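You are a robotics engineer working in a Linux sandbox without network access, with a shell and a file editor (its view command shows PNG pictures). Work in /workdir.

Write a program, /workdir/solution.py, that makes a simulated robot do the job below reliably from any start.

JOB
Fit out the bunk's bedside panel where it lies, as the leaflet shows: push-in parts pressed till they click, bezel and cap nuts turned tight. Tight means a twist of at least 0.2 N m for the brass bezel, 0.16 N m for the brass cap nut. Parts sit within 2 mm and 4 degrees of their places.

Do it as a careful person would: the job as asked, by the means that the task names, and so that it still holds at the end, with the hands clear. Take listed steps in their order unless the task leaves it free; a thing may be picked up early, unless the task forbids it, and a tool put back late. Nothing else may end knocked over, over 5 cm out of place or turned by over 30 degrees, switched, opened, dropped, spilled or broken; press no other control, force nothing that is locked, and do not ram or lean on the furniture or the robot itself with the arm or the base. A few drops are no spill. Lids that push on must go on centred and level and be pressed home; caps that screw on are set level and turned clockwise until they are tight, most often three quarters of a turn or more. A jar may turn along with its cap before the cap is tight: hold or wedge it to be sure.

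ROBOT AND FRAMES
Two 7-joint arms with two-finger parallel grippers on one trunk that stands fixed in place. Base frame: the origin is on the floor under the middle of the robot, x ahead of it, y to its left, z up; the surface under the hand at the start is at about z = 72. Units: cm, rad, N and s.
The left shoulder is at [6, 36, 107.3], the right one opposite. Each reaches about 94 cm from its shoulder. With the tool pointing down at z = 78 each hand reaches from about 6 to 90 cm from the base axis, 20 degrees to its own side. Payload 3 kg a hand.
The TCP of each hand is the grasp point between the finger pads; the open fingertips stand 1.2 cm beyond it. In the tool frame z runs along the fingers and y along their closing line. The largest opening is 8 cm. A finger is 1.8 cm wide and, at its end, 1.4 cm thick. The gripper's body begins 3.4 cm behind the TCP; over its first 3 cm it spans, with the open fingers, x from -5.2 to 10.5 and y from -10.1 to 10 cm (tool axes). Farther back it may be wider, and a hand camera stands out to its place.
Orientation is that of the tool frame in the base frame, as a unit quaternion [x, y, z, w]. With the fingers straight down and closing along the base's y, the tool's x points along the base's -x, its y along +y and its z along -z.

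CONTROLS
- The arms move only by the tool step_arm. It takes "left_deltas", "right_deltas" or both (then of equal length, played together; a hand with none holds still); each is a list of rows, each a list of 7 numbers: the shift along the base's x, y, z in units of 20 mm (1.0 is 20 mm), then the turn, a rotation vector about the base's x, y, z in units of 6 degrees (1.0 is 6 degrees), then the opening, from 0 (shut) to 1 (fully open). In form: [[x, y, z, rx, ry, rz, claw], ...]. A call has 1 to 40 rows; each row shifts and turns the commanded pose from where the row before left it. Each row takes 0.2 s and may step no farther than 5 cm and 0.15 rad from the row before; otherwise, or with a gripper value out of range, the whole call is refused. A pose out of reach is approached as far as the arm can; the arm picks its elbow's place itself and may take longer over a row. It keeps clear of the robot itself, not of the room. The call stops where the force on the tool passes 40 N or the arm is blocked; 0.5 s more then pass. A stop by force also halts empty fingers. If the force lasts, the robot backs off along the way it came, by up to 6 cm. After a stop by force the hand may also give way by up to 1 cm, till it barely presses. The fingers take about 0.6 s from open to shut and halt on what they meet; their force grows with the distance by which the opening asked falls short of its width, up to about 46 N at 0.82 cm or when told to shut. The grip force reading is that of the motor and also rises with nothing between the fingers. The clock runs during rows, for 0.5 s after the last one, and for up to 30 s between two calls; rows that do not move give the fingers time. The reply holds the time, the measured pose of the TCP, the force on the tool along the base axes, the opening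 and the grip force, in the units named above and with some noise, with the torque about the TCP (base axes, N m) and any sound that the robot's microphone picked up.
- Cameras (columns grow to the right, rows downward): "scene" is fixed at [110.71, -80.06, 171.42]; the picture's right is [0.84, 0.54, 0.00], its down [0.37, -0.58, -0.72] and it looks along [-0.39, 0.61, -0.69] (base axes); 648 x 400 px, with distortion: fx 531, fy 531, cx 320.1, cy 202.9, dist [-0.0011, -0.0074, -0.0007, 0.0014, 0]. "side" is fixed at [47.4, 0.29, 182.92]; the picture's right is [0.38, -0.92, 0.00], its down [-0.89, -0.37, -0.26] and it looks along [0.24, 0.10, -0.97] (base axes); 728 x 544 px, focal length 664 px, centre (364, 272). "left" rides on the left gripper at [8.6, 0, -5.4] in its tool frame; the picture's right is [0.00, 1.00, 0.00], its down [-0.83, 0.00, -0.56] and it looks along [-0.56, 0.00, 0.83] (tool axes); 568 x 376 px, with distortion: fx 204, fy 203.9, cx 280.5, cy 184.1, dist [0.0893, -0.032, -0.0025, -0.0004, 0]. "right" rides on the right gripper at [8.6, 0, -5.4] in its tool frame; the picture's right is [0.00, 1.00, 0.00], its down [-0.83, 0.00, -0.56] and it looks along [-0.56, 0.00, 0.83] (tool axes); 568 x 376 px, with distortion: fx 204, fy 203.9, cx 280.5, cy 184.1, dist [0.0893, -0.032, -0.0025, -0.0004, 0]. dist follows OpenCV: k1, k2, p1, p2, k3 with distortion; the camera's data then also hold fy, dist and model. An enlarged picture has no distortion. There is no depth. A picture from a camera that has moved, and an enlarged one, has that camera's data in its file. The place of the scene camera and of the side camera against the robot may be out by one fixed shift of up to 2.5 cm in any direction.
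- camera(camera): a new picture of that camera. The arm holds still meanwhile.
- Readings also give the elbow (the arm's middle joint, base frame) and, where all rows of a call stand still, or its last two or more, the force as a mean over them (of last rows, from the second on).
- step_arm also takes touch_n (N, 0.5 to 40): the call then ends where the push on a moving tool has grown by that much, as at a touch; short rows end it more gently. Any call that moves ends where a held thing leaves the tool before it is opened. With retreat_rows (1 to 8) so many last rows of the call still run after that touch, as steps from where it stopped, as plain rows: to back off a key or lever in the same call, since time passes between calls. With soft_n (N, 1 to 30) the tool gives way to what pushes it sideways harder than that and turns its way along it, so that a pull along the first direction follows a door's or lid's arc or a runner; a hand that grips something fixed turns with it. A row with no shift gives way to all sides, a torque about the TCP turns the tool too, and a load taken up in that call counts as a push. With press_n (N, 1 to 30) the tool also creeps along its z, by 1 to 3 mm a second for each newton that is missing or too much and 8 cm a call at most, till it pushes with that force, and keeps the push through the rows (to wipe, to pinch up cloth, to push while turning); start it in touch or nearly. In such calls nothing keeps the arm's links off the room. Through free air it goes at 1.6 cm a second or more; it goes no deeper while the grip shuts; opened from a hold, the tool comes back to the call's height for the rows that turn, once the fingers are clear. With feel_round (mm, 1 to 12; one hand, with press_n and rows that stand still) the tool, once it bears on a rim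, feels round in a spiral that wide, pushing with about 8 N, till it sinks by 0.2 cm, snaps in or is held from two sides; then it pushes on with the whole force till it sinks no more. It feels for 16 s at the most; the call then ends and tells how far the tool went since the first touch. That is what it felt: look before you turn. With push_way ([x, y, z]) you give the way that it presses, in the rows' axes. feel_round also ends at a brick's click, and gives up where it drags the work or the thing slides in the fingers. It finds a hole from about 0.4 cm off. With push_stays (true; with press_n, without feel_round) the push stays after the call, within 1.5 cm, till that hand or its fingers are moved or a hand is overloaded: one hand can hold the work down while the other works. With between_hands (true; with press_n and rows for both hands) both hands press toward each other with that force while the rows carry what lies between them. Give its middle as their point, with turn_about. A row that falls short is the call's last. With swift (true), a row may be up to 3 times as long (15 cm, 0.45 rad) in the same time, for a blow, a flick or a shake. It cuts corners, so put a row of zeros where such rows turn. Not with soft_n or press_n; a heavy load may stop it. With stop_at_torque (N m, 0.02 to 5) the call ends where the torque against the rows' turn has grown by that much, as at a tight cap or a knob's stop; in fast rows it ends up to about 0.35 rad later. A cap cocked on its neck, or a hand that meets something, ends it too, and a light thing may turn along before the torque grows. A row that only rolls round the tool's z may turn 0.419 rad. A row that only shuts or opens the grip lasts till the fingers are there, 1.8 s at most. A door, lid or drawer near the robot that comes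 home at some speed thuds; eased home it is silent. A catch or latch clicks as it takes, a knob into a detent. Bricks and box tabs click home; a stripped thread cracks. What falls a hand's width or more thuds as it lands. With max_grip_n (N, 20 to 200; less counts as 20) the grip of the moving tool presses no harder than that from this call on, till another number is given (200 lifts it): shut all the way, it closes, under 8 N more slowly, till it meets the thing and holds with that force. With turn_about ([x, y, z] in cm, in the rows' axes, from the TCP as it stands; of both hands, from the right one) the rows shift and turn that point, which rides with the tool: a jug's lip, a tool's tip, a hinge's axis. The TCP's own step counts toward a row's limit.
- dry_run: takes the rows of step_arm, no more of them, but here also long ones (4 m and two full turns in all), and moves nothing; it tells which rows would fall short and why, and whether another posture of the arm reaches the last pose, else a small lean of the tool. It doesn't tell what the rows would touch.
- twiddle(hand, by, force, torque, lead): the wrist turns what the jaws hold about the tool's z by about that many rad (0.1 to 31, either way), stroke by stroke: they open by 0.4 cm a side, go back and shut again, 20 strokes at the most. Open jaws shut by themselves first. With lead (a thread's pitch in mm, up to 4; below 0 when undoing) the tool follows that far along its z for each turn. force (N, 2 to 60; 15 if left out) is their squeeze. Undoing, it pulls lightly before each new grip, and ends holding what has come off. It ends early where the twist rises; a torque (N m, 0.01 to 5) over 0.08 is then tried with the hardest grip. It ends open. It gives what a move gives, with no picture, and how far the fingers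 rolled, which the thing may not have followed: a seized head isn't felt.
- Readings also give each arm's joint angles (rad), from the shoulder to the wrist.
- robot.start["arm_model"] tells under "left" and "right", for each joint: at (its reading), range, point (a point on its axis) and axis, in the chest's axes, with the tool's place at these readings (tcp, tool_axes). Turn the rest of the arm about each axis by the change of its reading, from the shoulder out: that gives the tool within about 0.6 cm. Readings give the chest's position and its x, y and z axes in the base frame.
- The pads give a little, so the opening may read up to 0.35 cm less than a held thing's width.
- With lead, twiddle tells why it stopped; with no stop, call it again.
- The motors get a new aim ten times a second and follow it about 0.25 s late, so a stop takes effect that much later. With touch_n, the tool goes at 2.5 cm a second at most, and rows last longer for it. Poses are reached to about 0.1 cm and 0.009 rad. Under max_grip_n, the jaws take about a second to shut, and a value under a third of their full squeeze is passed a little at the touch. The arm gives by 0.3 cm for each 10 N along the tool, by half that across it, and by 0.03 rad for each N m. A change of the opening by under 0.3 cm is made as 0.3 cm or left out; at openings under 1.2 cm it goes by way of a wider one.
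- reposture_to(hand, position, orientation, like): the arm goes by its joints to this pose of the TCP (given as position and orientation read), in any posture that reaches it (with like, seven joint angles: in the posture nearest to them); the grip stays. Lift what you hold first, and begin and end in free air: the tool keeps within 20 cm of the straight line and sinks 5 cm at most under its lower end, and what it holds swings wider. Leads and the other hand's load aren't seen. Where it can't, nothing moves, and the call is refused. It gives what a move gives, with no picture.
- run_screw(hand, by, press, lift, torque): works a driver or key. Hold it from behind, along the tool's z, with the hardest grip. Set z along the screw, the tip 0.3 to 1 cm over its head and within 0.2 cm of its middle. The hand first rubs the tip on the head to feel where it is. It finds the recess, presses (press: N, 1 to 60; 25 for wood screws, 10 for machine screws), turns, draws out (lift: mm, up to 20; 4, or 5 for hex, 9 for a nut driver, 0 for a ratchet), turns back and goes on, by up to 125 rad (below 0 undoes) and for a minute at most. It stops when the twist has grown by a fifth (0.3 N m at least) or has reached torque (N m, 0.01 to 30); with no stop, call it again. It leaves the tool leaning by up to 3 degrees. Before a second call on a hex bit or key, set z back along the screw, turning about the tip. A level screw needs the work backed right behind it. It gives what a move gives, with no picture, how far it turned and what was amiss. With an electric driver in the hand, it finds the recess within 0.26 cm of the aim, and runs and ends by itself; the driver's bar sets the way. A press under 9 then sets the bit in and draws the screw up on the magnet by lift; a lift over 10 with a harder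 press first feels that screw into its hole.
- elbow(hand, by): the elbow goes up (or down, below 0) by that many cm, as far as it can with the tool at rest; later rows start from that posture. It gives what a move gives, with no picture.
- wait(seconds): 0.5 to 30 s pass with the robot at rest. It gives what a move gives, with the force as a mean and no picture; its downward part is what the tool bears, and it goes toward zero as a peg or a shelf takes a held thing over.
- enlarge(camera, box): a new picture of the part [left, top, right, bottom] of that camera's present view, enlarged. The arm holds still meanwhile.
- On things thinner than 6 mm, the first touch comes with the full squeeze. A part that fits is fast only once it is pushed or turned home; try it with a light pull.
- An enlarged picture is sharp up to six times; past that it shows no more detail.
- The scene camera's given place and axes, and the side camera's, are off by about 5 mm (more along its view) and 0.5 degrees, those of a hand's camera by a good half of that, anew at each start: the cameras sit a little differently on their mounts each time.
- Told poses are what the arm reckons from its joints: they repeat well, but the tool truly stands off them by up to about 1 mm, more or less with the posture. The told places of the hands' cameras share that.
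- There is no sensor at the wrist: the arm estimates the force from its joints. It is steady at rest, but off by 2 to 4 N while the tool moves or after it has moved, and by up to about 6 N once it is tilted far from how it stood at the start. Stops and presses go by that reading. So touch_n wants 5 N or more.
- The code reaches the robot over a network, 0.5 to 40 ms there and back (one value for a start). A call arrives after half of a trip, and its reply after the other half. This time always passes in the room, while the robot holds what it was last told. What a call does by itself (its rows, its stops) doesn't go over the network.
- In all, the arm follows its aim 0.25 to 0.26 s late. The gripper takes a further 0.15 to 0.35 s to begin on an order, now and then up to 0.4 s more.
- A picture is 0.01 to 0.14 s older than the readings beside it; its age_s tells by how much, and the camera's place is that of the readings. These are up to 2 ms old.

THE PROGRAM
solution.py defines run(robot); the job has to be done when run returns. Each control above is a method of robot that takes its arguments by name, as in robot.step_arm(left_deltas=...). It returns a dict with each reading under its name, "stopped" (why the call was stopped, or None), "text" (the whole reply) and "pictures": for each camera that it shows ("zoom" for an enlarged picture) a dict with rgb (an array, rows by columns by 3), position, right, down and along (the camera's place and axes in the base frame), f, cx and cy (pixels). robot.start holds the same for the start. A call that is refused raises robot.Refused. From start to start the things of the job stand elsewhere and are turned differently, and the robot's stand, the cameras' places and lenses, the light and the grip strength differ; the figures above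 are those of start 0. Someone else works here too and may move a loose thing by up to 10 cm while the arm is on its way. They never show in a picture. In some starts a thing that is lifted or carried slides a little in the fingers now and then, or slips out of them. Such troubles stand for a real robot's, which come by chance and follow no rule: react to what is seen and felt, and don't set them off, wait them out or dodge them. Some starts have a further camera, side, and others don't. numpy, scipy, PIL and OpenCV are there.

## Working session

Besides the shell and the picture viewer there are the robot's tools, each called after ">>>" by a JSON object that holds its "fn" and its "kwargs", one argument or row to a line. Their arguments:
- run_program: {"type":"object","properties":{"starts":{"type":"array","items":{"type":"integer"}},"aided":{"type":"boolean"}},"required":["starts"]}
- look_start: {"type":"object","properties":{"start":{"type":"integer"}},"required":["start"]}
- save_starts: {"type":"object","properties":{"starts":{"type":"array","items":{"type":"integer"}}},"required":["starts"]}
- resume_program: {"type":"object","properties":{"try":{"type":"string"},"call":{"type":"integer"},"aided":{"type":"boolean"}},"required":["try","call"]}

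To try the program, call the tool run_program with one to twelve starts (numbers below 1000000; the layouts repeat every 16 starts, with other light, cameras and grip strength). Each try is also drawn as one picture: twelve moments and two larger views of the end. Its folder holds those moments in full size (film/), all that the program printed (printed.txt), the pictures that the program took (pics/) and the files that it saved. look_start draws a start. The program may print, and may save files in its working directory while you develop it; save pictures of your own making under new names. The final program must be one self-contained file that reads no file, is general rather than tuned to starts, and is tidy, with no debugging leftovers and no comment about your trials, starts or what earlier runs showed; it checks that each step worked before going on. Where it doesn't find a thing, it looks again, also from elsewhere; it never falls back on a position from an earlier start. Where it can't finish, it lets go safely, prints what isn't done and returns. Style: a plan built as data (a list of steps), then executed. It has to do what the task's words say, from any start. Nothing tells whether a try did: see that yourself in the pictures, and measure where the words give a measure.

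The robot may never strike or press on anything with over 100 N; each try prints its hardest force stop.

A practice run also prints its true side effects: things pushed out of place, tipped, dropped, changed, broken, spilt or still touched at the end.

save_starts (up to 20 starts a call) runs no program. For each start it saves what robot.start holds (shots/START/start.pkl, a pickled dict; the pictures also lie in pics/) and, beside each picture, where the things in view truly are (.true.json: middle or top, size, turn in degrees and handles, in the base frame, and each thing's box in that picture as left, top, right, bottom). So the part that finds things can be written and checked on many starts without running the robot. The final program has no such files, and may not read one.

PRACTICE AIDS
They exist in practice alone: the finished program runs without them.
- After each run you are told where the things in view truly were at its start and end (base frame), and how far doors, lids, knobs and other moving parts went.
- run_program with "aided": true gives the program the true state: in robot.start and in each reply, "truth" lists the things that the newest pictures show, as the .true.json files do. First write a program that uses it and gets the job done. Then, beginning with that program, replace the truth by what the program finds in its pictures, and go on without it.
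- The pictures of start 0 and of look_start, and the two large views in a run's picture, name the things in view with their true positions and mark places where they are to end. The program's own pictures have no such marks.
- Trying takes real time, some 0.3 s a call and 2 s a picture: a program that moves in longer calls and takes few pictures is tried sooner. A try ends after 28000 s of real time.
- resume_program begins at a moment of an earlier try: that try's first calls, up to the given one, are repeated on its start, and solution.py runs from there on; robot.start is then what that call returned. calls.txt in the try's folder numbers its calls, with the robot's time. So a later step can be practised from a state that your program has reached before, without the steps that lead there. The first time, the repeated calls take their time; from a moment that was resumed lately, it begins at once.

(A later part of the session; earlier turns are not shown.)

```bash
cd /workdir; cat src/f_planner.py
```

```text
# -------------------------------------------------------- room for the hand

def ring(r, z):
    return np.array([turn(Z, a) @ (r, 0, z) for a in range(0, 360, 30)])


FINGER_POINTS = np.vstack([grid([-0.9, 0, 0.9], [0, 0.72, 1.45], [1.2]),
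                           grid([-0.9, 0.9], [0, 0.72, 1.45], [0.3, -0.6]),
                           grid([-1.1, 0, 1.1], [2.05], [-1.4]), grid([-1.2, 0, 1.2], [1.2, 2.0, 2.7], [-2.3])])
BODY_POINTS = np.vstack([grid([-2, 0, 2], spread(-10, 10, 1.7), [-3.45]),
                         grid([-2.2, 2.2], spread(-10, 10, 2), [-7, -10.5]),
                         grid([-5.2, -3.6], [-1.5, 0, 1.5], [-4.2, -6.3, -8.5]),
                         *[grid([x], [-1.3, 0, 1.3], [z]) for x, z in ((9.64, -4.7), (7.56, -6.1), (11.04, -6.77))],
                         [(4.5, 0, -8.3), (6.5, 0, -7.3)], ring(4.7, -11), ring(4.7, -14), ring(4.7, -17)])
CELL, MAP_CORNER, MAP_CELLS = 0.1, np.array([30.0, -85.0]), np.array([1000, 1700])


def finger_points(tools, widths, gaps):
    """Points around the room that the fingers sweep between a width and a wider gap."""
    half = np.where(FINGER_POINTS[:, 1] > 0.3, np.reshape(gaps, (-1, 1)), np.reshape(widths, (-1, 1))) / 2
    one = FINGER_POINTS + half[..., None] * Y
    return apply(tools, np.concatenate([one, one * [1, -1, 1]], 1))


def cells_of(P):
    return np.clip(np.rint((P[..., :2] - MAP_CORNER) / CELL).astype(int), 0, MAP_CELLS - 1)


@cache
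def tops_of(shape, packed_pose):
    """The cells that a shape covers and its height over each."""
    body = Body("", shape, "", np.frombuffer(packed_pose).reshape(4, 4))
    cells = cells_of(apply(body.pose, shape.corners))
    rows, columns = (np.arange(low, high + 1) for low, high in zip(cells.min(0), cells.max(0)))
    spots = grid(rows, columns, [0]) * CELL + [*MAP_CORNER, 150]
    tops = 150 - body.cast(spots, np.tile(-Z, (len(spots), 1)))
    return np.ix_(rows, columns), tops.reshape(len(rows), len(columns))


class Heights:
    """How high things stand over each spot, with narrow and wide margins around them."""

    def __init__(self, world, but=(), coming=()):
        self.floor = world.table_z
        self.exact = np.full(MAP_CELLS, self.floor, np.float32)
        for body in [*world.bodies(but), *coming]:
            window, tops = tops_of(body.shape, body.pose.tobytes())
            self.exact[window] = np.maximum(self.exact[window], tops)
        self.tight, self.roomy, self.wide = (cv2.dilate(self.exact, np.ones((n, n), np.uint8)) for n in (3, 15, 81))

    @staticmethod
    def over(tops, P):
        cells = cells_of(P)
        return P[..., 2] - tops[cells[..., 0], cells[..., 1]]

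    def room(self, arm, tools, widths, gaps):
        """How far each tool could sink before it comes too near to something, and what crowding costs."""
        fingers, body = finger_points(tools, widths, gaps), apply(tools, BODY_POINTS)
        tips = self.over(self.tight, fingers).min(1)
        hand = np.minimum(self.over(self.roomy, body).min(1),
                          self.over(self.wide, arm.posture(tools).housing).min(1) - 5.6)
        beside = self.over(self.roomy, fingers).min(1) < np.minimum(tips, 0.3) - 0.1
        crowding = 0.8 * beside + 0.5 * np.clip((0.3 - tips) / 0.2, 0, 1) + 2 * np.clip((0.8 - hand) / 0.55, 0, 1)
        return np.minimum(tips - 0.1, hand - 0.25), crowding

    def clear_above(self, arm, tool, least):
        """The pose so far above another, or farther, at which the fingers have room at any opening."""
        gaps = spread(0, OPEN, 1)
        return raised(tool, max(least, 0.5 - self.room(arm, np.array([tool] * len(gaps)), gaps, gaps)[0].min()))

    def hidden(self, tools, spot):
        """Whether something stands between the hand's camera and a spot."""
        eyes = apply(tools, MOUNT[:3, 3])[:, None]
        return self.over(self.tight, spot + spread(0.15, 0.9, 0.07)[:, None] * (eyes - spot)).min(1) < 0

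    def cruise(self, arm, way):
        """The height at which the TCP has to go for the hand and what it holds to clear all along a way."""
        tools = np.array(way)
        points = [finger_points(tools, 0, OPEN), finger_points(tools, 0, arm.opening), apply(tools, BODY_POINTS)]
        if arm.held:
            points.append(apply(tools @ arm.grip, arm.held.shape.hull))
        P = np.concatenate(points, 1)
        near = cv2.dilate(self.roomy, np.ones((21, 21), np.uint8))
        room = np.minimum(self.over(near, P).min(1) - 1.2, P[..., 2].min(1) - self.floor - 4.3)
        return np.where(room < 0, tools[:, 2, 3] - room, 0).max()


# ------------------------------------------------------------------- grasps

@dataclass
class Grasps:
    tools: np.ndarray   # in the part's frame
    widths: np.ndarray
    gaps: np.ndarray    # the opening with which the fingers come and go
    costs: np.ndarray


class Contact:
    """How the pads of many tools meet a shape when they close on it from a gap."""

    def __init__(self, shape, tools, gap=OPEN, spacing=0.3):
        pad = grid(spread(-0.85, 0.85, spacing), [0], spread(-0.55, 1.15, spacing))
        lines = np.repeat(tools[:, :3, 1], len(pad), 0)
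        depths = [shape.cast(apply(tools, pad + side * gap / 2 * Y).reshape(-1, 3), -side * lines) for side in (1, -1)]
        faces = gap / 2 - np.minimum(depths, 99).reshape(2, len(tools), len(pad))
        outer = faces.max(2)
        touches = faces > outer[..., None] - 0.06
        spots = (touches[..., None] * pad).sum(2) / touches.sum(2)[..., None]
        radii = touches * norm(pad - spots[:, :, None])
        self.tools, self.widths = tools.copy(), outer.sum(0)
        self.tools[:, :3, 3] += tools[:, :3, 1] * (outer[0] - outer[1])[:, None] / 2
        self.spot, self.skew = spots.mean(0), norm(spots[0] - spots[1])
        self.span, self.moment = radii.max(2).min(0), radii.mean(2).min(0)
        self.hull = apply(np.linalg.inv(self.tools), shape.hull)

    @property
    def sound(self):
        """Whether the pads have a hold and no other part of the hand is in the way."""
        hull = self.hull
        by_finger = hull * [1, 0, 1] + (np.abs(hull) - self.widths[:, None, None] / 2) * Y
        clear = (PALM.distance(hull).min(1) > 0.25) & (norm(hull - MOUNT[:3, 3]).min(1) > 3.0)
        for link, T in FINGER[1:]:
            clear &= link.distance(apply(inv(T), by_finger)).min(1) > 0
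        return clear & (self.widths > 0.4) & (self.widths < OPEN - 0.7) & (self.span > 0.22)

    @property
    def costs(self):
        return 0.5 / (0.25 + self.span) + 0.05 / (0.03 + self.moment) + abs(self.spot[:, 0])


def pinch_grasps(shape, axis, points, web=None):
    """The grasps that close along one axis of a shape, from all round that axis.

    To pinch the web between a pocket and the part's end, the fingers open by just that much and go in from above.
    """
    tools = np.array([pose(p, np.array([np.cross(y, z), y, z]).T) for p in points for y in (axis, -axis)
                      for z in (turn(axis, a) @ np.roll(axis, 1) for a in range(0, 360, 15))])
    contact = Contact(shape, tools, 2.0 if web else OPEN, 0.15 if web else 0.3)
    tools, widths, sound = contact.tools, contact.widths, contact.sound & (contact.skew < (0.5 if web else 0.1))
    gaps = np.minimum(widths + web if web else np.full(len(tools), np.ptp(shape.hull @ axis) + 1.0), OPEN)
    if web:
        on_the_way = finger_points(tools, gaps, gaps) + grid([0], [-0.15, 0.15], spread(0, 1.5, 0.1))[:, None, None]
        sound &= (shape.distance(on_the_way).min((0, 2)) > -0.02) & (lean_of(tools) < 35)
    lever = norm(np.cross(shape.middle - apply(tools, contact.spot[:, None])[:, 0], tools[:, :3, 1]))
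    out_of_sight = np.maximum(contact.hull[..., 0].max(1) - 8.5, 0)
    costs = contact.costs + 0.15 * lever + 0.6 * out_of_sight + 3.0 * bool(web)
    return [values[sound] for values in (tools, widths, gaps, costs)]


@cache
def grasps_of(kind):
    pinches = [pinch_grasps(kind.shape, *pinch) for pinch in kind.pinches]
    return Grasps(*(np.concatenate(values) for values in zip(*pinches)))


def rough_grasps(part, arms, heights):
    """Grasps for a part at the end of the reach or in a corner: on whatever edges and faces the pads can meet."""
    arm = min(arms, key=lambda arm: norm(arm.shoulder - part.middle))
    points, tools = apply(part.pose, part.shape.hull), []
    far = norm(arm.shoulder - part.middle) > 85
    bearings = heading(part.middle - arm.shoulder) + (spread(-60, 60, 6) if far else spread(-180, 174, 6))
    for bearing, lean, side in itertools.product(bearings, spread(0, 45, 4) if far else (0, 15, 30), (1, -1)):
        own = points @ turn(Z, bearing)
        (near, right, low), (beyond, left, top) = own.min(0), own.max(0)
        if left - right < OPEN - 0.5:
            spots = grid(spread(near, beyond, max(0.35, (beyond - near) / 14)), [(left + right) / 2],
                         spread(low + 1.4, top + 1.1, 0.3)) @ turn(Z, bearing).T
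            tools += [pointing(p, bearing + 90 - 90 * side, side * lean) for p in spots]
    tools = np.reshape(tools, (-1, 4, 4))
    tools = tools[np.isfinite(arm.posture(tools).cost)]
    tools = tools[::len(tools) // 12000 + 1]
    extents = np.ptp(tools[:, :3, 1] @ points.T, axis=1)
    tools = tools[heights.room(arm, tools, extents, extents + 1)[0] > 0]
    contact = Contact(part.shape, inv(part.pose) @ tools[::len(tools) // 2500 + 1], spacing=0.15)
    extents = np.ptp(contact.hull[..., 1], axis=1)
    short, skew = 1 - contact.widths / extents, contact.skew / extents
    sound = contact.sound & (short < 0.06) & (skew < 0.4)
    costs = contact.costs + 30 * short + 3 * skew + 0.3 * abs(contact.hull[..., 0].mean(1))
    best = np.argsort(np.where(sound, costs, np.inf))[:min(sound.sum(), 500)]
    return Grasps(contact.tools[best], contact.widths[best], np.minimum(extents[best] + 1, OPEN), costs[best])


# ---------------------------------------------------------- planning a move

SPINS = np.array([placed(yaw=yaw) for yaw in range(0, 360, 15)])
SPOTS = np.vstack([grid([-9.0, -1.5, 9.0], [-16, -8, 0.5, 8, 16], [0]),
                   grid([-14, -6], [-38, -29, 29, 38], [-PANEL_HEIGHT])])
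MOVE_COST = 4.0


@dataclass
class Place:
    """Where a part lies or can be put."""
    pose: np.ndarray
    cost: float = 0.0
    host: Body = None       # what it goes into
    travel: float = 0.0     # how far it goes into that
    hold: float = 0.0       # how far it has to be in before it may be let go
    step: Step = None       # the step of the plan, if this is its seat

    def poses(self, kind):
        """The poses that all come to the same here."""
        alike = [pose(R=R) for R in kind.alike] if self.step else []
        return self.pose @ (SPINS if kind.round else np.array([np.eye(4), *alike]))


@dataclass
class Move:
    """A part is carried to a place, or, with no width between the fingers, dragged there under their tips."""
    part: Part
    arm: Arm
    grasp: np.ndarray   # the tool's pose in the part's frame
    width: float
    gap: float
    place: Place
    goal: np.ndarray    # the part's pose there
    cost: float
    rough: bool = True  # whether the part may turn as the fingers close
    start: np.ndarray = None  # the part's pose when it was taken up


def cheapest(moves):
    return min((move for move in moves if move and np.isfinite(move.cost)), key=lambda move: move.cost, default=None)


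class Planner:
    """Finds the cheapest series of moves that brings a part to its seat, with room for what is coming."""

    def __init__(self, world, arms, part, step, coming=(), gone=()):
        self.world, self.arms, self.part, self.kind = world, arms, part, part.kind
        self.grasps, self.heights = grasps_of(part.kind), Heights(world, [part, *gone], coming)
        self.seat = Place(world.panel.pose @ step.seat, 0.0, world.panel, step.travel, step.hold, step)

    def rate(self, place, grasps, heights):
        """For each arm and grasp: what it costs to hold the part so at a place, and the tool's pose for that."""
        step, tools = place.step, place.poses(self.kind)[:, None] @ grasps.tools
        leans, rolls = lean_of(tools), abs(tools[..., 2, 1])
        most = 61 if step is None else 1 if step.how == "screw" else 46
        spare = place.travel - place.hold if step and step.how != "screw" else 0
        foot = place.pose[:3, 3] + place.travel * Z if place.host else apply(place.pose, self.kind.shape.middle)
        costs = np.full((len(self.arms), *leans.shape), np.inf)
        for a, arm in enumerate(self.arms):
            k, g = np.nonzero((leans < most) & (rolls < (0.2 if place.host else 0.55)))
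            strain = arm.posture(tools[k, g]).cost
            k, g, strain = (values[np.isfinite(strain)] for values in (k, g, strain))
            if len(k):
                room, crowding = heights.room(arm, tools[k, g], grasps.widths[g], grasps.gaps[g])
                blind = heights.hidden(pose((place.travel + 2) * Z) @ tools[k, g], foot + 0.3 * Z)
                overhead = norm((apply(tools[k, g], MOUNT[:3, 3]) - foot)[:, :2]) < 3
                sight = np.array([leans[k, g], rolls[k, g], np.maximum(-tools[k, g, 2, 0], 0), blind, overhead]).T @ (
                    (0.17, 8, 4, 3, 0) if step else (0.015, 8, 0.5, 1.5, 4 * bool(place.host)))
                short = (room < 0) * (1 - 0.5 * room)
                turning = (8 * norm(grasps.tools[g, :2, 3]) + 2 * strain) * bool(step and step.how == "screw")
                costs[a, k, g] = np.where(room < -spare, np.inf, strain + crowding + sight + short + turning)
        return costs.min(1), tools[costs.argmin(1), np.arange(len(grasps.tools))]

    def stations(self, rests):
        """The places where the part can be put down to be gripped anew."""
        kind, heights, places = self.kind, self.heights, []
        for rest, spot in itertools.product(rests, SPOTS):
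            hull = apply(rest, kind.shape.hull)
            feet, on_end = hull[hull[:, 2] < 0.06], abs(rest[2, 2]) > 0.9
            steady = np.ptp(feet[:, :2], axis=0).max() > 0.4 * hull[:, 2].max()
            for yaw in [] if not steady else [0] if kind.round and on_end else range(0, 360, 30):
                T = self.world.panel.pose @ placed(*spot, yaw)
                borne = (np.abs(heights.over(heights.exact, apply(T, feet))) < 0.1).mean() > 0.95
                if borne and heights.over(heights.roomy, apply(T, hull)).min() > -0.05 and self.on_table(apply(T, hull)):
                    places.append(Place(T @ rest, 1.5 * (kind.round and not on_end)))
        if self.part.name == "peg":
            block = self.world.block
            places += [Place(block.pose @ placed(0, y, 0.4), 0.0, block, 1.4, 1.2) for y in (-2.4, 2.4)]
        return places

    def on_table(self, points):
        return apply(inv(self.world.panel.pose), points)[:, 0].min() > -18.5

    def routes(self, rests):
        """Places to go to, each with the least cost of the moves that are still needed from there."""
        places = [self.seat, *self.stations(rests)]
        holds = np.array([self.rate(place, self.grasps, self.heights)[0] for place in places])
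        costs, onward = [place.cost for place in places], np.r_[0, np.full(len(places) - 1, np.inf)]
        for _ in range(4):
            ends = (holds + (onward + costs)[:, None, None]).min(0) + self.grasps.costs + MOVE_COST
            onward[1:] = (holds[1:] + ends).min((1, 2))
        return [(cost, place) for cost, place in zip(onward + costs, places) if np.isfinite(cost)]

    def grip_cost(self, shift=0.0):
        """What it costs to grip the part where it lies, or after a shift."""
        picks, _ = self.rate(Place(shifted(self.part.pose, shift)), self.grasps, self.heights)
        return (picks + self.grasps.costs).min()

    def best_move(self, routes, grasps, heights):
        part, best = self.part, None
        picks, pick_tools = self.rate(Place(part.pose), grasps, heights)
        for tool in part.failures:
            picks += 3.0 * (np.abs(pick_tools - tool).max((2, 3)) < 0.5)
        picks += grasps.costs + MOVE_COST
        for onward, place in sorted(routes, key=lambda route: route[0]):
            if onward + picks.min() >= (best.cost if best else np.inf):
                break
            holds, tools = self.rate(place, grasps, self.heights)
            a, g = np.unravel_index((picks + holds).argmin(), picks.shape)
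            grasp = inv(part.pose) @ pick_tools[a, g]
            best = cheapest([best, Move(part, self.arms[a], grasp, grasps.widths[g], grasps.gaps[g], place,
                                        tools[a, g] @ inv(grasp), picks[a, g] + holds[a, g] + onward,
                                        grasps is not self.grasps)])
        return best

    def plan(self, aside=False):
        """The move to make next, or None if the part cannot be brought to its seat."""
        kind, up, panel_z = self.kind, self.part.pose[2, :3], self.world.panel.pose[2, 3]
        heights = Heights(self.world, [self.part]) if aside else self.heights
        direct = None if aside else self.best_move([(0, self.seat)], self.grasps, heights)
        if direct and direct.cost < 9.5:
            return direct

        def as_it_lies(T):
            return T[2, :3] @ up > 0.9 or kind.round and abs(T[2, 2] - up[2]) < 0.2

        for rests in ([rest for rest in kind.rests if rest[2, 2] > 0.99 or as_it_lies(rest)], kind.rests):
            routes = self.routes(rests)
            if aside:
                routes = [(cost + 5 * (place.pose[2, 3] > panel_z - 0.1), place) for cost, place in routes
                          if not place.step]
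            move = self.best_move(routes, self.grasps, heights)
            if routes and (move is None or move.arm.posture(self.part.pose @ move.grasp).slack < 0.5):
                rough = rough_grasps(self.part, self.arms, heights)
                level = [(cost, place) for cost, place in routes if not place.host and as_it_lies(place.pose)]
                move = cheapest([move, self.best_move(level, rough, heights) if len(rough.tools) else None])
            if move:
                return move
        return None

    def drag(self):
        """A move that drags the part to where it can be gripped, or None."""
        part, heights, moves = self.part, self.heights, []
        hull = apply(part.pose, part.shape.hull)
        crown = hull[hull[:, 2] > hull[:, 2].max() - 0.1].mean(0)
        tools = np.array([pointing(crown, yaw, tilt) @ pose((-0.9 * np.sign(tilt), 0, -1.2))
                          for yaw in range(0, 360, 30) for tilt in range(-45, 46, 15)])
        for far, bearing in itertools.product((2, 3.5, 6, 9), range(0, 360, 20)):
            shift = turn(Z, bearing) @ (far, 0, 0)
            free = heights.over(heights.exact, hull + spread(0.1, 1, 0.1)[:, None, None] * shift).min() > -0.15
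            grip = self.grip_cost(shift) if free and self.on_table(hull + shift) else np.inf
            for arm in self.arms if np.isfinite(grip) else []:
                costs = grip + 0.2 * far + 0.02 * lean_of(tools) + 2 * MOVE_COST
                for way in (pose(t * shift) @ tools for t in (0, 0.5, 1)):
                    room, crowding = heights.room(arm, way, 0, 0)
                    costs += np.where(room > 0, (arm.posture(way).cost + crowding) / 3, np.inf)
                goal = shifted(part.pose, shift)
                moves.append(Move(part, arm, inv(part.pose) @ tools[costs.argmin()], 0, 0, Place(goal), goal, costs.min()))
        return cheapest(moves)

    def somewhere(self, move):
        """A move that puts the part down from the grip in which it is held."""
        grasp = inv(move.arm.grip)
        grasps = Grasps(grasp[None], np.array([move.width]), np.array([move.gap]), np.zeros(1))
        a, moves = self.arms.index(move.arm), []
        for place in self.stations(self.kind.rests):
            holds, tools = self.rate(place, grasps, self.heights)
            cost = holds[a, 0] + place.cost + 0.05 * norm(place.pose[:3, 3] - self.part.middle)
            if not place.host:
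                moves.append(replace(move, grasp=grasp, place=place, goal=tools[a, 0] @ inv(grasp), cost=cost, rough=True))
        return cheapest(moves) or replace(move, grasp=grasp, place=Place(move.start), goal=move.start, rough=True)
```

```bash
cd /workdir; cat src/g_bench.py src/h_hands.py
```

```text
# ------------------------------------------------- going about and looking

# Where a hand looks from: x, y towards its own side, z, its yaw towards its own side, and its tilt.
PARKED, PARKED_JOINTS = (56, 62, 98, -30, 0), [-0.48, 0.17, 0, 2.1, 0, 0.86, -1.0]
OVERVIEW = [(70, 45, 100, 0, -15), (70, 20, 100, 0, -15)]
LOOKOUTS = [OVERVIEW + [(68, -2, 98, 0, -15)],
            [(74, 8, 93, -90, -15), (74, 35, 93, -90, -15), (60, 60, 96, 0, -15)],
            [(58, 30, 92, 0, -15), (58, 2, 92, 0, -15), (72, 20, 95, 90, -20)]]
# How a hand looks at a spot: its yaw from the shoulder's bearing towards its own side, its tilt, and how much higher.
CLOSE_LOOKS = [(0, -15, 0), (-80, -10, 0), (70, -10, 0)]
ALL_ROUND = [(70, 15, 2), (0, -15, 6), (-60, 10, 0), (-125, -10, 4)]


class Bench:
    """The two arms and what they know of the things before them."""

    def __init__(self, robot):
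        readings = dict(robot.start)
        self.catches = []  # for each catch that was heard lately: whether it took or let go
        self.arms = [Arm(robot, readings, self.catches, name) for name in ("left", "right")]
        self.world = World()
        self.unfinished = None  # the move that a trouble has broken off

    def travel(self, arm, goal, opening=None):
        """Goes up, over and down to a pose, once the other arm is out of the way."""
        for other in self.arms:
            if not other.parked and (other is not arm or abs(arm.joints[2]) > 0.9):
                self.park(other)
        self.cross(arm, goal, opening)

    def cross(self, arm, goal, opening=None):
        start = arm.pose
        level = Heights(self.world, [arm.held]).cruise(arm, arm.way(start, goal, 1.5))
        up, over = (raised(T, max(level - T[2, 3], 0)) for T in (start, goal))
        if up[2, 3] > start[2, 3] + 0.15:
            self.reach(arm, up)
        self.reach(arm, over, opening)
        if opening is not None and abs(arm.opening - opening) > 0.4:
            arm.stay(2, opening)
        if over[2, 3] > goal[2, 3] + 0.15:
            self.reach(arm, goal)

    @staticmethod
    def reach(arm, goal, opening=None):
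        """Moves straight to a pose in free air and makes sure that it got there."""
        for _ in range(2):
            reply = arm.go(goal, opening, stride=3.0 if arm.held else 4.0)
            off = inv(goal) @ arm.pose
            if reply["stopped"]:
                raise Trouble(f"the {arm.name} arm was stopped: {reply['stopped']}")
            if norm(off[:3, 3]) < 0.5 and norm(rotvec(off[:3, :3])) < 0.05:
                return
        raise Trouble(f"the {arm.name} arm fell short of a pose")

    def park(self, arm):
        """Takes an arm out of the way, and brings its elbow back if that has strayed."""
        self.cross(arm, arm.lookout(*PARKED), None if arm.held else OPEN)
        if abs(arm.joints[2]) > 0.3 or arm.joints[1] < 0:
            with suppress(arm.robot.Refused):
                arm.call("reposture_to", hand=arm.name, position=arm.read("position").tolist(),
                         orientation=arm.read("orientation").tolist(), like=PARKED_JOINTS)
        arm.parked = True

    def nearest_arm(self, spot):
        return min(self.arms, key=lambda arm: norm(arm.shoulder - spot))

    @property
    def busy_first(self):
        return sorted(self.arms, key=lambda arm: arm.parked)

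    def look_from(self, arm, lookout):
        self.travel(arm, lookout, OPEN)
        return arm.wide()

    def survey(self):
        """Finds the panel, gauges the cameras on it, and finds everything else."""
        world, views = self.world, []
        for arm in self.arms:
            views += [self.look_from(arm, arm.lookout(*at)) for at in OVERVIEW]
            table = grid(spread(55, 90, 1), arm.side * spread(10, 60, 1), [world.table_z])
            seen = views[-2].project(table[views[-2].sees(table, [])])
            arm.table_rgb = np.median(sample(views[-2].levels[0], seen[None])[0], 0)
        inner = views[1::2]
        world.set_panel(self.find_fixture(inner, world.panel, PANEL_HEIGHT, (64, 80), (-28, 28), 30))
        gauged = {arm: self.gauge_camera(arm, [view for view in views if view.arm is arm]) for arm in self.arms[::-1]}
        twist = sum(twist for twist, _ in gauged.values()) / 2
        world.set_panel(world.panel.pose @ motion(twist))
        views = [view for _, own in gauged.values() for view in own]
        y = world.panel.pose[1, 3]
        for body, xs, ys, most in ((world.leaflet, (86, 106), (y - 14, y + 14), 27),
                                   (world.rack, (64, 90), (y + 24, y + 44), 15),
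                                   (world.block, (64, 90), (y - 44, y - 22), 15)):
            body.pose = self.find_fixture(views, body, 0, xs, ys, most)
        for name, slot in RACK_SLOTS.items():
            world.loose(name)[0].pose = world.rack.pose @ slot
        for arm in self.arms:
            for at in OVERVIEW[::-1]:
                self.take_stock(self.look_from(arm, arm.lookout(*at)), steepest=50)
        self.gauge_fixture(world.block)

    def gauge_fixture(self, body):
        """Corrects the pose of a thing on the table by enlarged pictures from three sides."""
        arm, views = self.nearest_arm(body.middle), []
        for at in arm.lookouts(body.middle, body.pose[2, 3] + 14, CLOSE_LOOKS):
            self.travel(arm, at, OPEN)
            views.append(arm.zoom(apply(body.pose, body.shape.corners), 1.5))
        for shift, degrees in ((0.6, 5), (0.15, 1.5)):
            body.pose = settle_lying(views, body, self.world.bodies([body]), shift, degrees, 0.02, 0.02).move @ body.pose

    def find_fixture(self, views, body, z, xs, ys, most_yaw):
        """Searches a region of the table for a large thing, by its colour and then by its edges."""
        world, spot = self.world, np.array([np.mean(xs), np.mean(ys), self.world.table_z])
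        views = sorted(views, key=lambda view: norm(view.project(spot) - view.centre))[:4]
        scans = [Scan(view, world) for view in views]
        found = body.at(find_large(scans, body, world.table_z + z, xs, ys, (-most_yaw, most_yaw)))
        return settle_lying(views, found, world.bodies(), 0.5, 2.0, 0.02, 0.02).move @ found.pose

    def gauge_camera(self, arm, views):
        """Fits a camera's mount to views of the panel from all round; gives the panel's correction and the views."""
        panel = self.world.panel
        lookouts = arm.lookouts(panel.pose[:3, 3] - 2 * X, panel.pose[2, 3] + 15, ALL_ROUND)
        views = views + [self.look_from(arm, at) for at in lookouts]
        seen = panel.at(panel.pose)
        for _ in range(2):
            sigma = np.r_[twist_spread(0.5, (0.02, 0.02, 1)), twist_spread(0.25, 0.3)]
            fit = Fitter(views, [seen], [], seen.pose, sigma).best()
            seen.pose, arm.mount = fit.move @ seen.pose, arm.mount @ motion(fit.twist[6:])
        if fit.quality < 0.5:
            raise Trouble("the panel was not found")
        change = inv(panel.pose) @ seen.pose
        return np.r_[change[:3, 3], rotvec(change[:3, :3])], views

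    def take_stock(self, view, steepest=70):
        """Forgets the parts that a wide view shows to be gone, and looks closely at what it cannot explain."""
        world, arm = self.world, view.arm
        scan = Scan(view, world)
        for part in world.loose():
            if part.pose is not None and part is not arm.held and scan.shows(part) is False:
                part.forget()
        tried = []
        while missing := [part for part in world.loose() if part.pose is None]:
            blobs = [blob for blob in Scan(view, world).blobs({part.colour for part in missing})
                     if angle_between(blob.middle - view.eye, -Z) < steepest
                     and all(hue != blob.hue or norm(blob.middle - spot) > 1.5 for hue, spot in tried)]
            if not blobs:
                break
            tried.append((blobs[0].hue, blobs[0].middle))
            close = Scan(arm.zoom(blobs[0].behind, 1.5), world)
            blob = min((blob for blob in close.blobs({part.colour for part in missing}) if blob.hue == blobs[0].hue),
                       key=lambda blob: norm(blob.middle - blobs[0].middle) - np.sqrt(blob.area), default=None)
            match = blob and identify(close, blob, {part.name for part in world.loose()})
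            for part in [part for part in missing if match and match.good and part.name == match.name][:1]:
                part.pose = match.pose

    def find(self, name):
        """The loose parts of that name; if none is known, looks round where one was, and then all over the table."""
        parts = self.world.loose(name)
        lookouts = [(arm, at) for part in parts if part.last_seen is not None
                    for arm in [self.nearest_arm(part.last_seen)] for at in arm.lookouts(part.last_seen, 93, CLOSE_LOOKS)]
        lookouts += [(arm, arm.lookout(*at)) for group in LOOKOUTS for arm in self.busy_first for at in group]
        for arm, at in lookouts:
            if all(part.pose is None for part in parts):
                self.take_stock(self.look_from(arm, at))
        if all(part.pose is None for part in parts):
            raise Trouble(f"the {name} is nowhere to be seen")
        return [part for part in parts if part.pose is not None]


# ---------------------------------------------------- taking up and carrying

class Hands(Bench):
    """Takes parts up, brings them over their places and lets them go."""

    def sight(self, arm, part, shift, degrees):
        """Corrects the pose of a lying part from close by, and makes sure that it lies the way it was thought to."""
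        view = arm.zoom(apply(part.pose, part.shape.corners), 2 * shift + 0.4)
        others = self.world.bodies([part])
        fit = settle_lying([view], part, others, shift, degrees)
        if fit.length < 150:
            return True
        part.pose = fit.move @ part.pose
        if fit.quality < 0.35 or Scan(view, self.world, [part]).shows(part) is False:
            raise Trouble(f"the {part.name} is not where it was")
        if part.kind.mistakes:
            middle = pose(part.shape.middle)
            poses = [part.pose @ middle @ pose(R=R) @ inv(middle) for R in part.kind.mistakes]
            fits = [settle_lying([view], part.at(T), others, 0.06, 0.5) for T in poses]
            part.doubts += np.array([other.evidence - fit.evidence for other in fits]) / view.scale(part.middle)
            if part.doubts.max() > 1.0:
                likelier = part.doubts.argmax()
                part.pose, part.doubts = fits[likelier].move @ poses[likelier], 0.0
                return False
        return True

    def approach(self, move):
        """Brings the hand close over a part; gives the tool's pose to go to, or None if the part lies another way."""
        arm, part = move.arm, move.part
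        self.travel(arm, Heights(self.world).clear_above(arm, part.pose @ move.grasp, 7), OPEN)
        if not self.sight(arm, part, 0.25, 3.0):
            return None
        tool = part.pose @ move.grasp
        above = min(depth_below(part, tool, move.gap), 4.5)
        self.reach(arm, raised(tool, arm.pose[2, 3] - tool[2, 3]), move.gap)
        self.reach(arm, raised(tool, above + 0.7))
        if not self.sight(arm, part, 0.08, 1.0):
            return None
        tool = part.pose @ move.grasp
        self.reach(arm, raised(tool, above + 0.3))
        return tool

    def drag(self, move):
        """Pulls a part along under the shut fingertips, and looks where it has got to."""
        arm, part = move.arm, move.part
        if (tool := self.approach(move)) is not None:
            arm.go(raised(tool, -0.2), stride=0.3, touch_n=7)
            arm.stay(5, press_n=7, push_way=[0, 0, -1])
            arm.go(shifted(arm.pose, (move.goal - part.pose)[:3, 3] * [1, 1, 0]), stride=0.3, press_n=7, push_way=[0, 0, -1])
            part.pose = move.goal
            self.look_again(arm, part)

    def look_again(self, arm, part):
        """Draws the empty hand up from a part whose pose is in doubt, and looks for it."""
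        self.reach(arm, Heights(self.world).clear_above(arm, arm.pose, 8))
        arm.stay(2, OPEN)
        part.forget()
        self.take_stock(arm.wide())

    def pick(self, move):
        """Takes a part up; gives False if it turns out to lie another way."""
        arm, part = move.arm, move.part
        if (tool := self.approach(move)) is None:
            return False
        part.failures.append(tool)
        arm.go(tool, stride=0.8, touch_n=10)
        if norm(arm.pose[:3, 3] - tool[:3, 3]) > 0.15:
            arm.go(tool, touch_n=10)
        off = apply(inv(tool), arm.pose[:3, 3])
        if norm(off) > 0.3:
            raise Trouble(f"the fingers met something beside the {part.name}")
        arm.stay(4, 0.0)
        if not -0.5 < arm.opening - move.width < 0.3:
            raise Trouble(f"the {part.name} was not gripped")
        arm.held, arm.grip, move.start = part, shifted(inv(move.grasp), off * [-1, 0, -1]), part.pose
        if move.place.host and norm((move.goal - part.pose)[:2, 3]) < 1:
            self.draw_out(arm, move)
        self.reach(arm, raised(arm.pose, 2.5))
        part.failures.pop()
        return True

    def draw_out(self, arm, move):
        """Takes the held part out of its hole again, with too light a pull to lift the panel."""
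        part, free = arm.held, raised(arm.pose, move.place.travel)
        if all(arm.go(free, stride=0.3, touch_n=7)["stopped"] for _ in range(2)):
            self.let_go(arm, part, move.gap)
            raise DeadEnd(f"the {part.name} is stuck")

    def check_grip(self, arm, view):
        """Corrects the pose of the held part in the hand, in which it may have slid."""
        part, others = arm.held, self.world.bodies([arm.held])
        firm, slid = (Fitter([view], [part], others, arm.pose @ pose(0.5 * Z), twist_spread(*sigma)).best()
                      for sigma in (((0.08, 0.04, 0.06), (0.4, 0.6, 0.4)), ((0.3, 0.04, 0.3), (0.5, 7, 0.5))))
        fit = slid if slid.evidence > firm.evidence + 0.15 * firm.length else firm
        if fit.quality < 0.3:
            raise Trouble(f"the {part.name} does not sit in the fingers as it should")
        part.pose = fit.move @ part.pose
        arm.grip = inv(arm.pose) @ part.pose

    def check_place(self, view, host, spot, doubt, since=np.eye(4)):
        """The motion that takes a host, with the parts fitted to it, to where a view shows it near a spot."""
        world = self.world
        hosts = [host] + [part for part in world.parts if part.fitted and host is world.panel]
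        sigma = twist_spread((doubt, doubt, 0.01), (0.02, 0.02, 0.3))
        seen = [body.at(since @ body.pose) for body in hosts]
        return Fitter([view], seen, world.bodies(hosts), pose(spot), sigma).best().move @ since

    def line_up(self, arm, move):
        """Brings the held part just over its hole, by pictures that show both; gives the tool's pose for its goal."""
        part, place, correction = arm.held, move.place, np.eye(4)
        self.travel(arm, raised(move.goal, place.travel + 2.5) @ inv(arm.grip))
        for height, doubt in ((0.6, 0.15), (0.3, 0.06)):
            corners = [apply(T, part.shape.corners) for T in (part.pose, raised(move.goal, place.travel - 1))]
            view = arm.zoom(np.vstack(corners), 0.7)
            self.check_grip(arm, view)
            correction = self.check_place(view, place.host, move.goal[:3, 3], doubt, correction)
            self.reach(arm, raised(correction @ move.goal, place.travel + height) @ inv(arm.grip))
        return correction @ move.goal @ inv(arm.grip)

    def let_go(self, arm, part, gap):
        """Opens the fingers and draws them off straight up."""
        arm.held = None
        arm.stay(3, gap)
        self.reach(arm, raised(arm.pose, depth_below(part, arm.pose, gap) + 1.2))

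    def put_down(self, arm, move):
        """Sets the held part on a level surface."""
        part = arm.held
        self.travel(arm, raised(move.goal, 1.5) @ inv(arm.grip))
        if not move.rough:
            self.check_grip(arm, arm.zoom(apply(part.pose, part.shape.corners), 0.9))
        tool = move.goal @ inv(arm.grip)
        self.reach(arm, raised(tool, 0.7))
        arm.go(raised(tool, -0.2), stride=0.3, touch_n=7)
        if arm.pose[2, 3] > tool[2, 3] + 0.15:
            arm.go(raised(tool, -0.1), stride=0.3, touch_n=7)
        part.pose = shifted(move.goal, (part.middle - apply(move.goal, part.shape.middle)) * [1, 1, 0])
        arm.grip = inv(arm.pose) @ part.pose
        self.let_go(arm, part, move.gap)


def depth_below(part, tool, gap):
    """How far the fingertips reach down past the top of a part."""
    return max(apply(part.pose, part.shape.hull)[:, 2].max() - finger_points(tool[None], 0, gap)[0, :, 2].min(), 0)
```

```bash
cd /workdir; cat src/i_fitting.py src/b_plan.py
```

```text
# ------------------------------------------------------------------ fitting

LIGHTLY, FIRMLY = ({"push_way": [0, 0, -1], "soft_n": soft} for soft in (3, 6))
ENTERED = 0.33  # from this depth on, a part is past the lead-in of its hole


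class Fitting(Hands):
    """Puts parts into their seats and makes them fast."""

    @property
    def clicked(self):
        return self.catches[-1:] == [True]

    @property
    def unlatched(self):
        return self.catches[-1:] == [False]

    def enter(self, arm, move):
        """Lowers the held part into its hole with a light touch.

        Gives the tool's pose with the part at its goal, and whether the hand has room to go that far.
        """
        place, part = move.place, arm.held
        for _ in range(3):
            tool = self.line_up(arm, move)
            (room,), _ = Heights(self.world, [part]).room(arm, tool[None], move.width, move.width)
            if place.travel + room < place.hold - 0.25:
                raise Trouble(f"the {part.name} cannot be put in with this grip")
            lowest = raised(tool, max(-room - 0.1, 0))
            pushed = place.step and place.step.how == "click" and room > -0.3
            enough = tool[2, 3] + place.travel - (ENTERED if pushed else 0.8 * place.hold)
            for attempt in (lambda: arm.go(lowest, stride=0.4, touch_n=8),
                            lambda: arm.stay(8, press_n=8, **LIGHTLY),
                            lambda: arm.go(pose((*arm.pose[:2, 3], lowest[2, 3]), tool[:3, :3]), stride=0.4, touch_n=8),
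                            lambda: arm.stay(4, press_n=10, feel_round=3, push_way=[0, 0, -1])):
                attempt()
                if not arm.gripping:
                    raise Trouble(f"the {part.name} slipped out of the fingers")
                if arm.pose[2, 3] < enough:
                    return tool, room > -0.3
            self.ease(arm)
            self.reach(arm, raised(arm.pose, max(tool[2, 3] + place.travel + 1 - arm.pose[2, 3], 1)))
        raise Trouble(f"the {part.name} did not go into its hole")

    @staticmethod
    def ease(arm):
        """Takes the push off, so that the arm does not spring when it lets go."""
        arm.stay(6, press_n=3, **LIGHTLY)

    def push(self, arm, home, twist=0.0, ramp=0.15):
        """Presses straight down, ever harder, until a click is heard, and eases off again.

        The arm yields sideways under the load, which wedges a tall part, so it works round the line through home.
        """
        def rock(force, radius):
            p, R = np.r_[home[:2, 3], arm.pose[2, 3]], home[:3, :3]
            circle = [pose(p + turn(Z, a) @ (radius, 0, 0), turn(Z, twist * np.sin(np.radians(a))) @ R)
                      for a in range(0, 720, 45)]
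            arm.follow([pose(p, R)] * 3 + circle + [pose(p, R)] * 2, press_n=force, **FIRMLY)

        for attempt in (lambda: arm.stay(9, press_n=20, **FIRMLY), lambda: rock(25, 0.1), lambda: rock(30, 0.25),
                        lambda: arm.go(raised(arm.pose, -3 * ramp), stride=ramp, rest=3)):
            if not self.clicked:
                attempt()
        self.ease(arm)

    def lay(self, arm, goal):
        """Presses the held part down gently until it is at its height or sinks no more."""
        for force in (8, 8, 12):
            if arm.held.pose[2, 3] > goal[2, 3] + 0.1:
                arm.stay(10, press_n=force, **LIGHTLY)
        self.ease(arm)

    def pressing(self, part, step):
        """The cost, the arm and the pose in which fingertips best press on a part in its seat."""
        height, opening = step.press
        top, options = apply(self.world.panel.pose @ step.seat, (0, 0, height)), []
        heights = Heights(self.world, [part])
        for arm, yaw, tilt in itertools.product(self.arms, range(0, 360, 30 if part.kind.round else 180), (0, 12, -12)):
            tool = pointing(top + 1.2 * Z, heading(part.pose[:3, 0]) + yaw, tilt)
            (room,), (crowding,) = heights.room(arm, tool[None], opening, opening)
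            cost = arm.posture(tool).cost + crowding + 0.2 * abs(tilt) + 20 * max(-room, 0) + 0.5 * arm.parked
            options.append((cost, arm, tool))
        return min(options, key=lambda option: option[0])

    def press_home(self, part, step, ramp=0.15):
        """Presses a part that stands in its hole with the fingertips; gives the arm that did it."""
        _, arm, tool = self.pressing(part, step)
        above = raised(tool, max(apply(part.pose, (0, 0, step.press[0]))[2] + 2.2 - tool[2, 3], 1.0))
        self.travel(arm, above, step.press[1])
        arm.go(raised(tool, -0.1), stride=0.4, touch_n=8)
        if step.how == "click" or self.unlatched:
            self.push(arm, tool, ramp=ramp)
        else:
            arm.stay(10, press_n=12, **FIRMLY)
            self.ease(arm)
        self.reach(arm, raised(tool, 4))
        return arm

    def latch_again(self, spot):
        """Presses on the fitted parts near a spot until the catch that was heard to let go has taken again."""
        near = [(part, part.step) for part in self.world.parts
                if part.fitted and part.step.press and norm(part.middle - spot) < 7]
        for cost, part, step in sorted(((self.pressing(*pair)[0], *pair) for pair in near), key=lambda row: row[0]):
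            if self.unlatched and cost < 12:
                self.press_home(part, step)

    def tighten(self, arm, part, move):
        """Turns a part that stands on its thread until it is tight."""
        step, home = move.place.step, move.goal @ inv(arm.grip)
        arm.held, part.pose = None, move.goal
        for _ in range(9):
            loose = self.unlatched
            reply = arm.call("twiddle", hand=arm.name, by=31, force=20, torque=1.5 * step.torque, lead=step.pitch)
            arm.asked, height = move.gap, arm.pose[2, 3] - home[2, 3]
            if "rose to the torque" in reply["text"]:
                if height < 0.35:
                    return
                arm.call("twiddle", hand=arm.name, by=-3, force=20, torque=1.5 * step.torque, lead=-step.pitch)
            elif loose and self.unlatched:
                self.let_go(arm, part, move.gap)
                self.latch_again(part.middle)
                self.travel(arm, raised(home, 0.3), move.gap)
            elif height < -0.25:
                arm.stay(4, move.gap)
                self.reach(arm, raised(arm.pose, -height))
        self.let_go(arm, part, move.gap)
        raise DeadEnd(f"the {part.name} does not get tight")

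    def seated(self, arm, part, step):
        """Looks at a part that was let go at its seat, and corrects its pose; gives whether it is down."""
        world = self.world
        self.reach(arm, Heights(world).clear_above(arm, arm.pose, 2))
        arm.stay(2, OPEN)
        seat = min(Place(world.panel.pose @ step.seat, step=step).poses(part.kind), key=lambda T: norm(T - part.pose).sum())
        view = arm.zoom(np.vstack([apply(T, part.shape.corners) for T in (seat, part.pose)]), 1.5)
        correction = self.check_place(view, world.panel, seat[:3, 3], 0.1)
        others = [body.at(correction @ body.pose) for body in world.bodies([part])]
        down, loose = (Fitter([view], [part.at(correction @ T)], others, pose(T[:3, 3]), twist_spread(*sigma)).best()
                       for T, sigma in ((seat, ((0.03, 0.03, 0.15), (1, 1, 0.5))), (part.pose, ((0.15, 0.15, 0.5), 3))))
        if down.quality > 0.4 and down.twist[2] < 0.25 and down.evidence > loose.evidence - 0.1 * down.length:
            part.pose = seat
            return True
        if loose.quality < 0.35:
            raise Trouble(f"the {part.name} is not in its seat")
        part.pose = inv(correction) @ loose.move @ correction @ part.pose
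        return False

    def fit(self, arm, move):
        """Puts the held part into its seat and makes it fast; gives whether it is."""
        part, step = arm.held, move.place.step
        self.catches.clear()
        home, all_the_way = self.enter(arm, move)
        if step.how == "screw":
            self.tighten(arm, part, move)
            self.let_go(arm, part, move.gap)
            if not self.seated(arm, part, step):
                raise DeadEnd(f"the {part.name} got tight before it was down")
            return True
        if all_the_way and step.how == "click":
            self.push(arm, home, 8.0 * part.kind.round)
        elif all_the_way:
            self.lay(arm, move.goal)
        self.let_go(arm, part, move.gap)
        for ramp in (0.15, 0.3, 0.45):
            if self.seated(arm, part, step) and (self.clicked or step.how == "lay"):
                return True
            arm = self.press_home(part, step, ramp)
        down = self.seated(arm, part, step)
        if down and step.how == "click" and not self.clicked:
            print(f"The {part.name} is down, but no click was heard.")
        return down


class Assembly(Fitting):
    """Works through the plan, and starts a step afresh where it goes wrong."""

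    def coming(self, steps):
        """The parts of some steps as they will sit."""
        return [Body(step.part, KINDS[step.part].shape, "", self.world.panel.pose @ step.seat) for step in steps]

    def aside(self, part, steps):
        """A move that takes the part of a later step to a place where it can wait."""
        n = [step.part for step in steps].index(part.name)
        return Planner(self.world, self.arms, part, steps[n], self.coming(steps[:n])).plan(aside=True)

    def make_room(self, steps):
        """A move that frees the part of a later step where the first step would shut it in."""
        world, coming = self.world, self.coming(steps[:1])
        for part in world.loose():
            if part.pose is not None and part.name != steps[0].part and apart(part, coming[0]) < 13:
                if np.isinf(Planner(world, self.arms, part, steps[0], coming).grip_cost()):
                    if move := self.aside(part, steps) or Planner(world, self.arms, part, steps[0]).drag():
                        return move
        return None

    def unblock(self, part, steps):
        """A move that takes away a loose part which bars the way to another."""
        near = [other for other in self.world.loose() if other is not part and other.pose is not None]
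        for other in sorted(near, key=lambda other: apart(part, other))[:3]:
            if Planner(self.world, self.arms, part, steps[0], gone=[other]).plan():
                return self.aside(other, steps)
        return None

    def next_move(self, steps):
        """The move to make for the first of these steps."""
        planners = [Planner(self.world, self.arms, part, steps[0]) for part in self.find(steps[0].part)]
        for way in (Planner.plan, lambda planner: self.unblock(planner.part, steps), Planner.drag):
            if move := cheapest(map(way, planners)):
                return move
        for planner in planners:
            planner.part.forget()
        raise Trouble(f"there is no way to grip the {steps[0].part}")

    def carry(self, move):
        """Makes one move; gives whether its part is home after it."""
        arm, part = move.arm, move.part
        if not move.width:
            self.drag(move)
        elif not self.pick(move):
            return False
        elif move.place.step:
            part.step = move.place.step if self.fit(arm, move) else None
        elif move.place.host:
            self.enter(arm, move)
            self.lay(arm, move.goal)
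            self.let_go(arm, part, move.gap)
            part.pose = move.goal
        else:
            self.put_down(arm, move)
        return part.fitted

    def recover(self, move):
        """Gets the hand free after a trouble: puts down what it still holds, or else looks for the part anew."""
        arm = move.arm
        arm.stay(3)
        if arm.held and arm.gripping:
            self.reach(arm, raised(arm.pose, 2))
            self.put_down(arm, Planner(self.world, self.arms, move.part, PLAN[0]).somewhere(move))
        else:
            arm.held = None
            arm.stay(3, max(arm.asked, move.gap))
            self.look_again(arm, move.part)

    def complete(self, steps):
        """Does the first of these steps."""
        trouble = None
        for _ in range(16):
            try:
                if self.unfinished:
                    self.recover(self.unfinished)
                self.unfinished = None
                move = self.unfinished = self.make_room(steps) or self.next_move(steps)
                home, self.unfinished = self.carry(move), None
                if home:
                    return self.latch_again(move.part.middle)
            except Trouble as latest:
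                if isinstance(latest, DeadEnd) or str(latest) == str(trouble) and not self.unfinished:
                    raise
                trouble = latest
        raise trouble or Trouble(f"the {steps[0].part} does not stay in its seat")

    def stand_back(self):
        """Puts down what is still held and takes both hands away."""
        with suppress(Trouble):
            if self.unfinished:
                self.recover(self.unfinished)
        for arm in self.busy_first:
            with suppress(Trouble):
                self.park(arm)


def run(robot):
    assembly, todo = Assembly(robot), list(PLAN)
    try:
        assembly.survey()
        while todo:
            assembly.complete(todo)
            del todo[0]
    except (Trouble, robot.Refused) as trouble:
        print(f"Stopped, because {trouble}. Not fitted: {', '.join(step.part for step in todo)}.")
    else:
        print("The panel is fitted out.")
    assembly.stand_back()


# ----------------------------------------------------------------- the plan

@dataclass
class Step:
    """One part to fit. Poses and points are in the panel's frame, whose origin is the middle of its top."""
    part: str
    seat: np.ndarray    # the part's pose when it is home
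    travel: float       # how far it goes from first entering until it is home
    how: str = "click"  # "click", "lay" or "screw"
    hold: float = 0.0   # how far it has to be in before it may be let go
    press: tuple = None  # its height where fingertips can press it home, and their opening for that
    torque: float = 0.0
    pitch: float = 0.0  # mm


def seat(at, z, dx=0.0, dy=0.0):
    return placed(at[0] + dx, at[1] + dy, z, -90)


PLAN = [
    Step("mounting frame", seat(SWITCH_AT, -2.65), 2.65, hold=1.2, press=(3.4, 2.4)),
    Step("light can", seat(LAMP_AT, -2.4), 2.4, hold=1.2, press=(3.8, 3.0)),
    Step("rocker insert", seat(SWITCH_AT, -1.25, dy=3.02), 2.0, hold=1.0, press=(2.9, 0)),
    Step("charging insert", seat(SWITCH_AT, -1.25, dy=0.21), 2.0, hold=1.0, press=(2.9, 0)),
    Step("dimmer insert", seat(SWITCH_AT, -1.25, dy=-2.9), 2.0, hold=1.0, press=(2.9, 1.25)),
    Step("lamp module", seat(LAMP_AT, -0.4), 1.8, hold=1.0, press=(2.8, 0)),
    Step("switch cover", seat(SWITCH_AT, 0.0), 0.9, hold=0.5, press=(1.17, 2.9)),
    Step("opal lens", seat(LAMP_AT, 1.6), 0.8, "lay", hold=0.4, press=(1.3, 0)),
    Step("dimmer knob", seat(SWITCH_AT, 1.7, dy=-2.9), 0.95, hold=0.5, press=(1.57, 0)),
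    Step("brass bezel", seat(LAMP_AT, 0.3), 2.4, "screw", hold=2.1, torque=0.2, pitch=2.0),
    Step("left ledge bracket", seat(MORTISES_AT[0], 0.0), 1.4, hold=0.9, press=(5, 0)),
    Step("right ledge bracket", seat(MORTISES_AT[1], 0.0), 1.4, hold=0.9, press=(5, 0)),
    Step("ledge board", seat((-8.75, 5.0), 0.0), 5.0, "lay", hold=3.0, press=(5, 0)),
    Step("book bar", seat((-4.75, 5.0), 5.0), 2.0, "lay", hold=1.2, press=(1.0, 0)),
    Step("brass cap nut", seat(MORTISES_AT[0], 6.0, dx=2.0), 1.0, "screw", hold=0.27, torque=0.16, pitch=1.0),
    Step("brass cap nut", seat(MORTISES_AT[1], 6.0, dx=2.0), 1.0, "screw", hold=0.27, torque=0.16, pitch=1.0),
    Step("peg", seat(PEG_HOLES_AT[0], -1.4), 1.4, hold=0.8, press=(6.6, 0)),
    Step("peg", seat(PEG_HOLES_AT[1], -1.4), 1.4, hold=0.8, press=(6.6, 0)),
]
```

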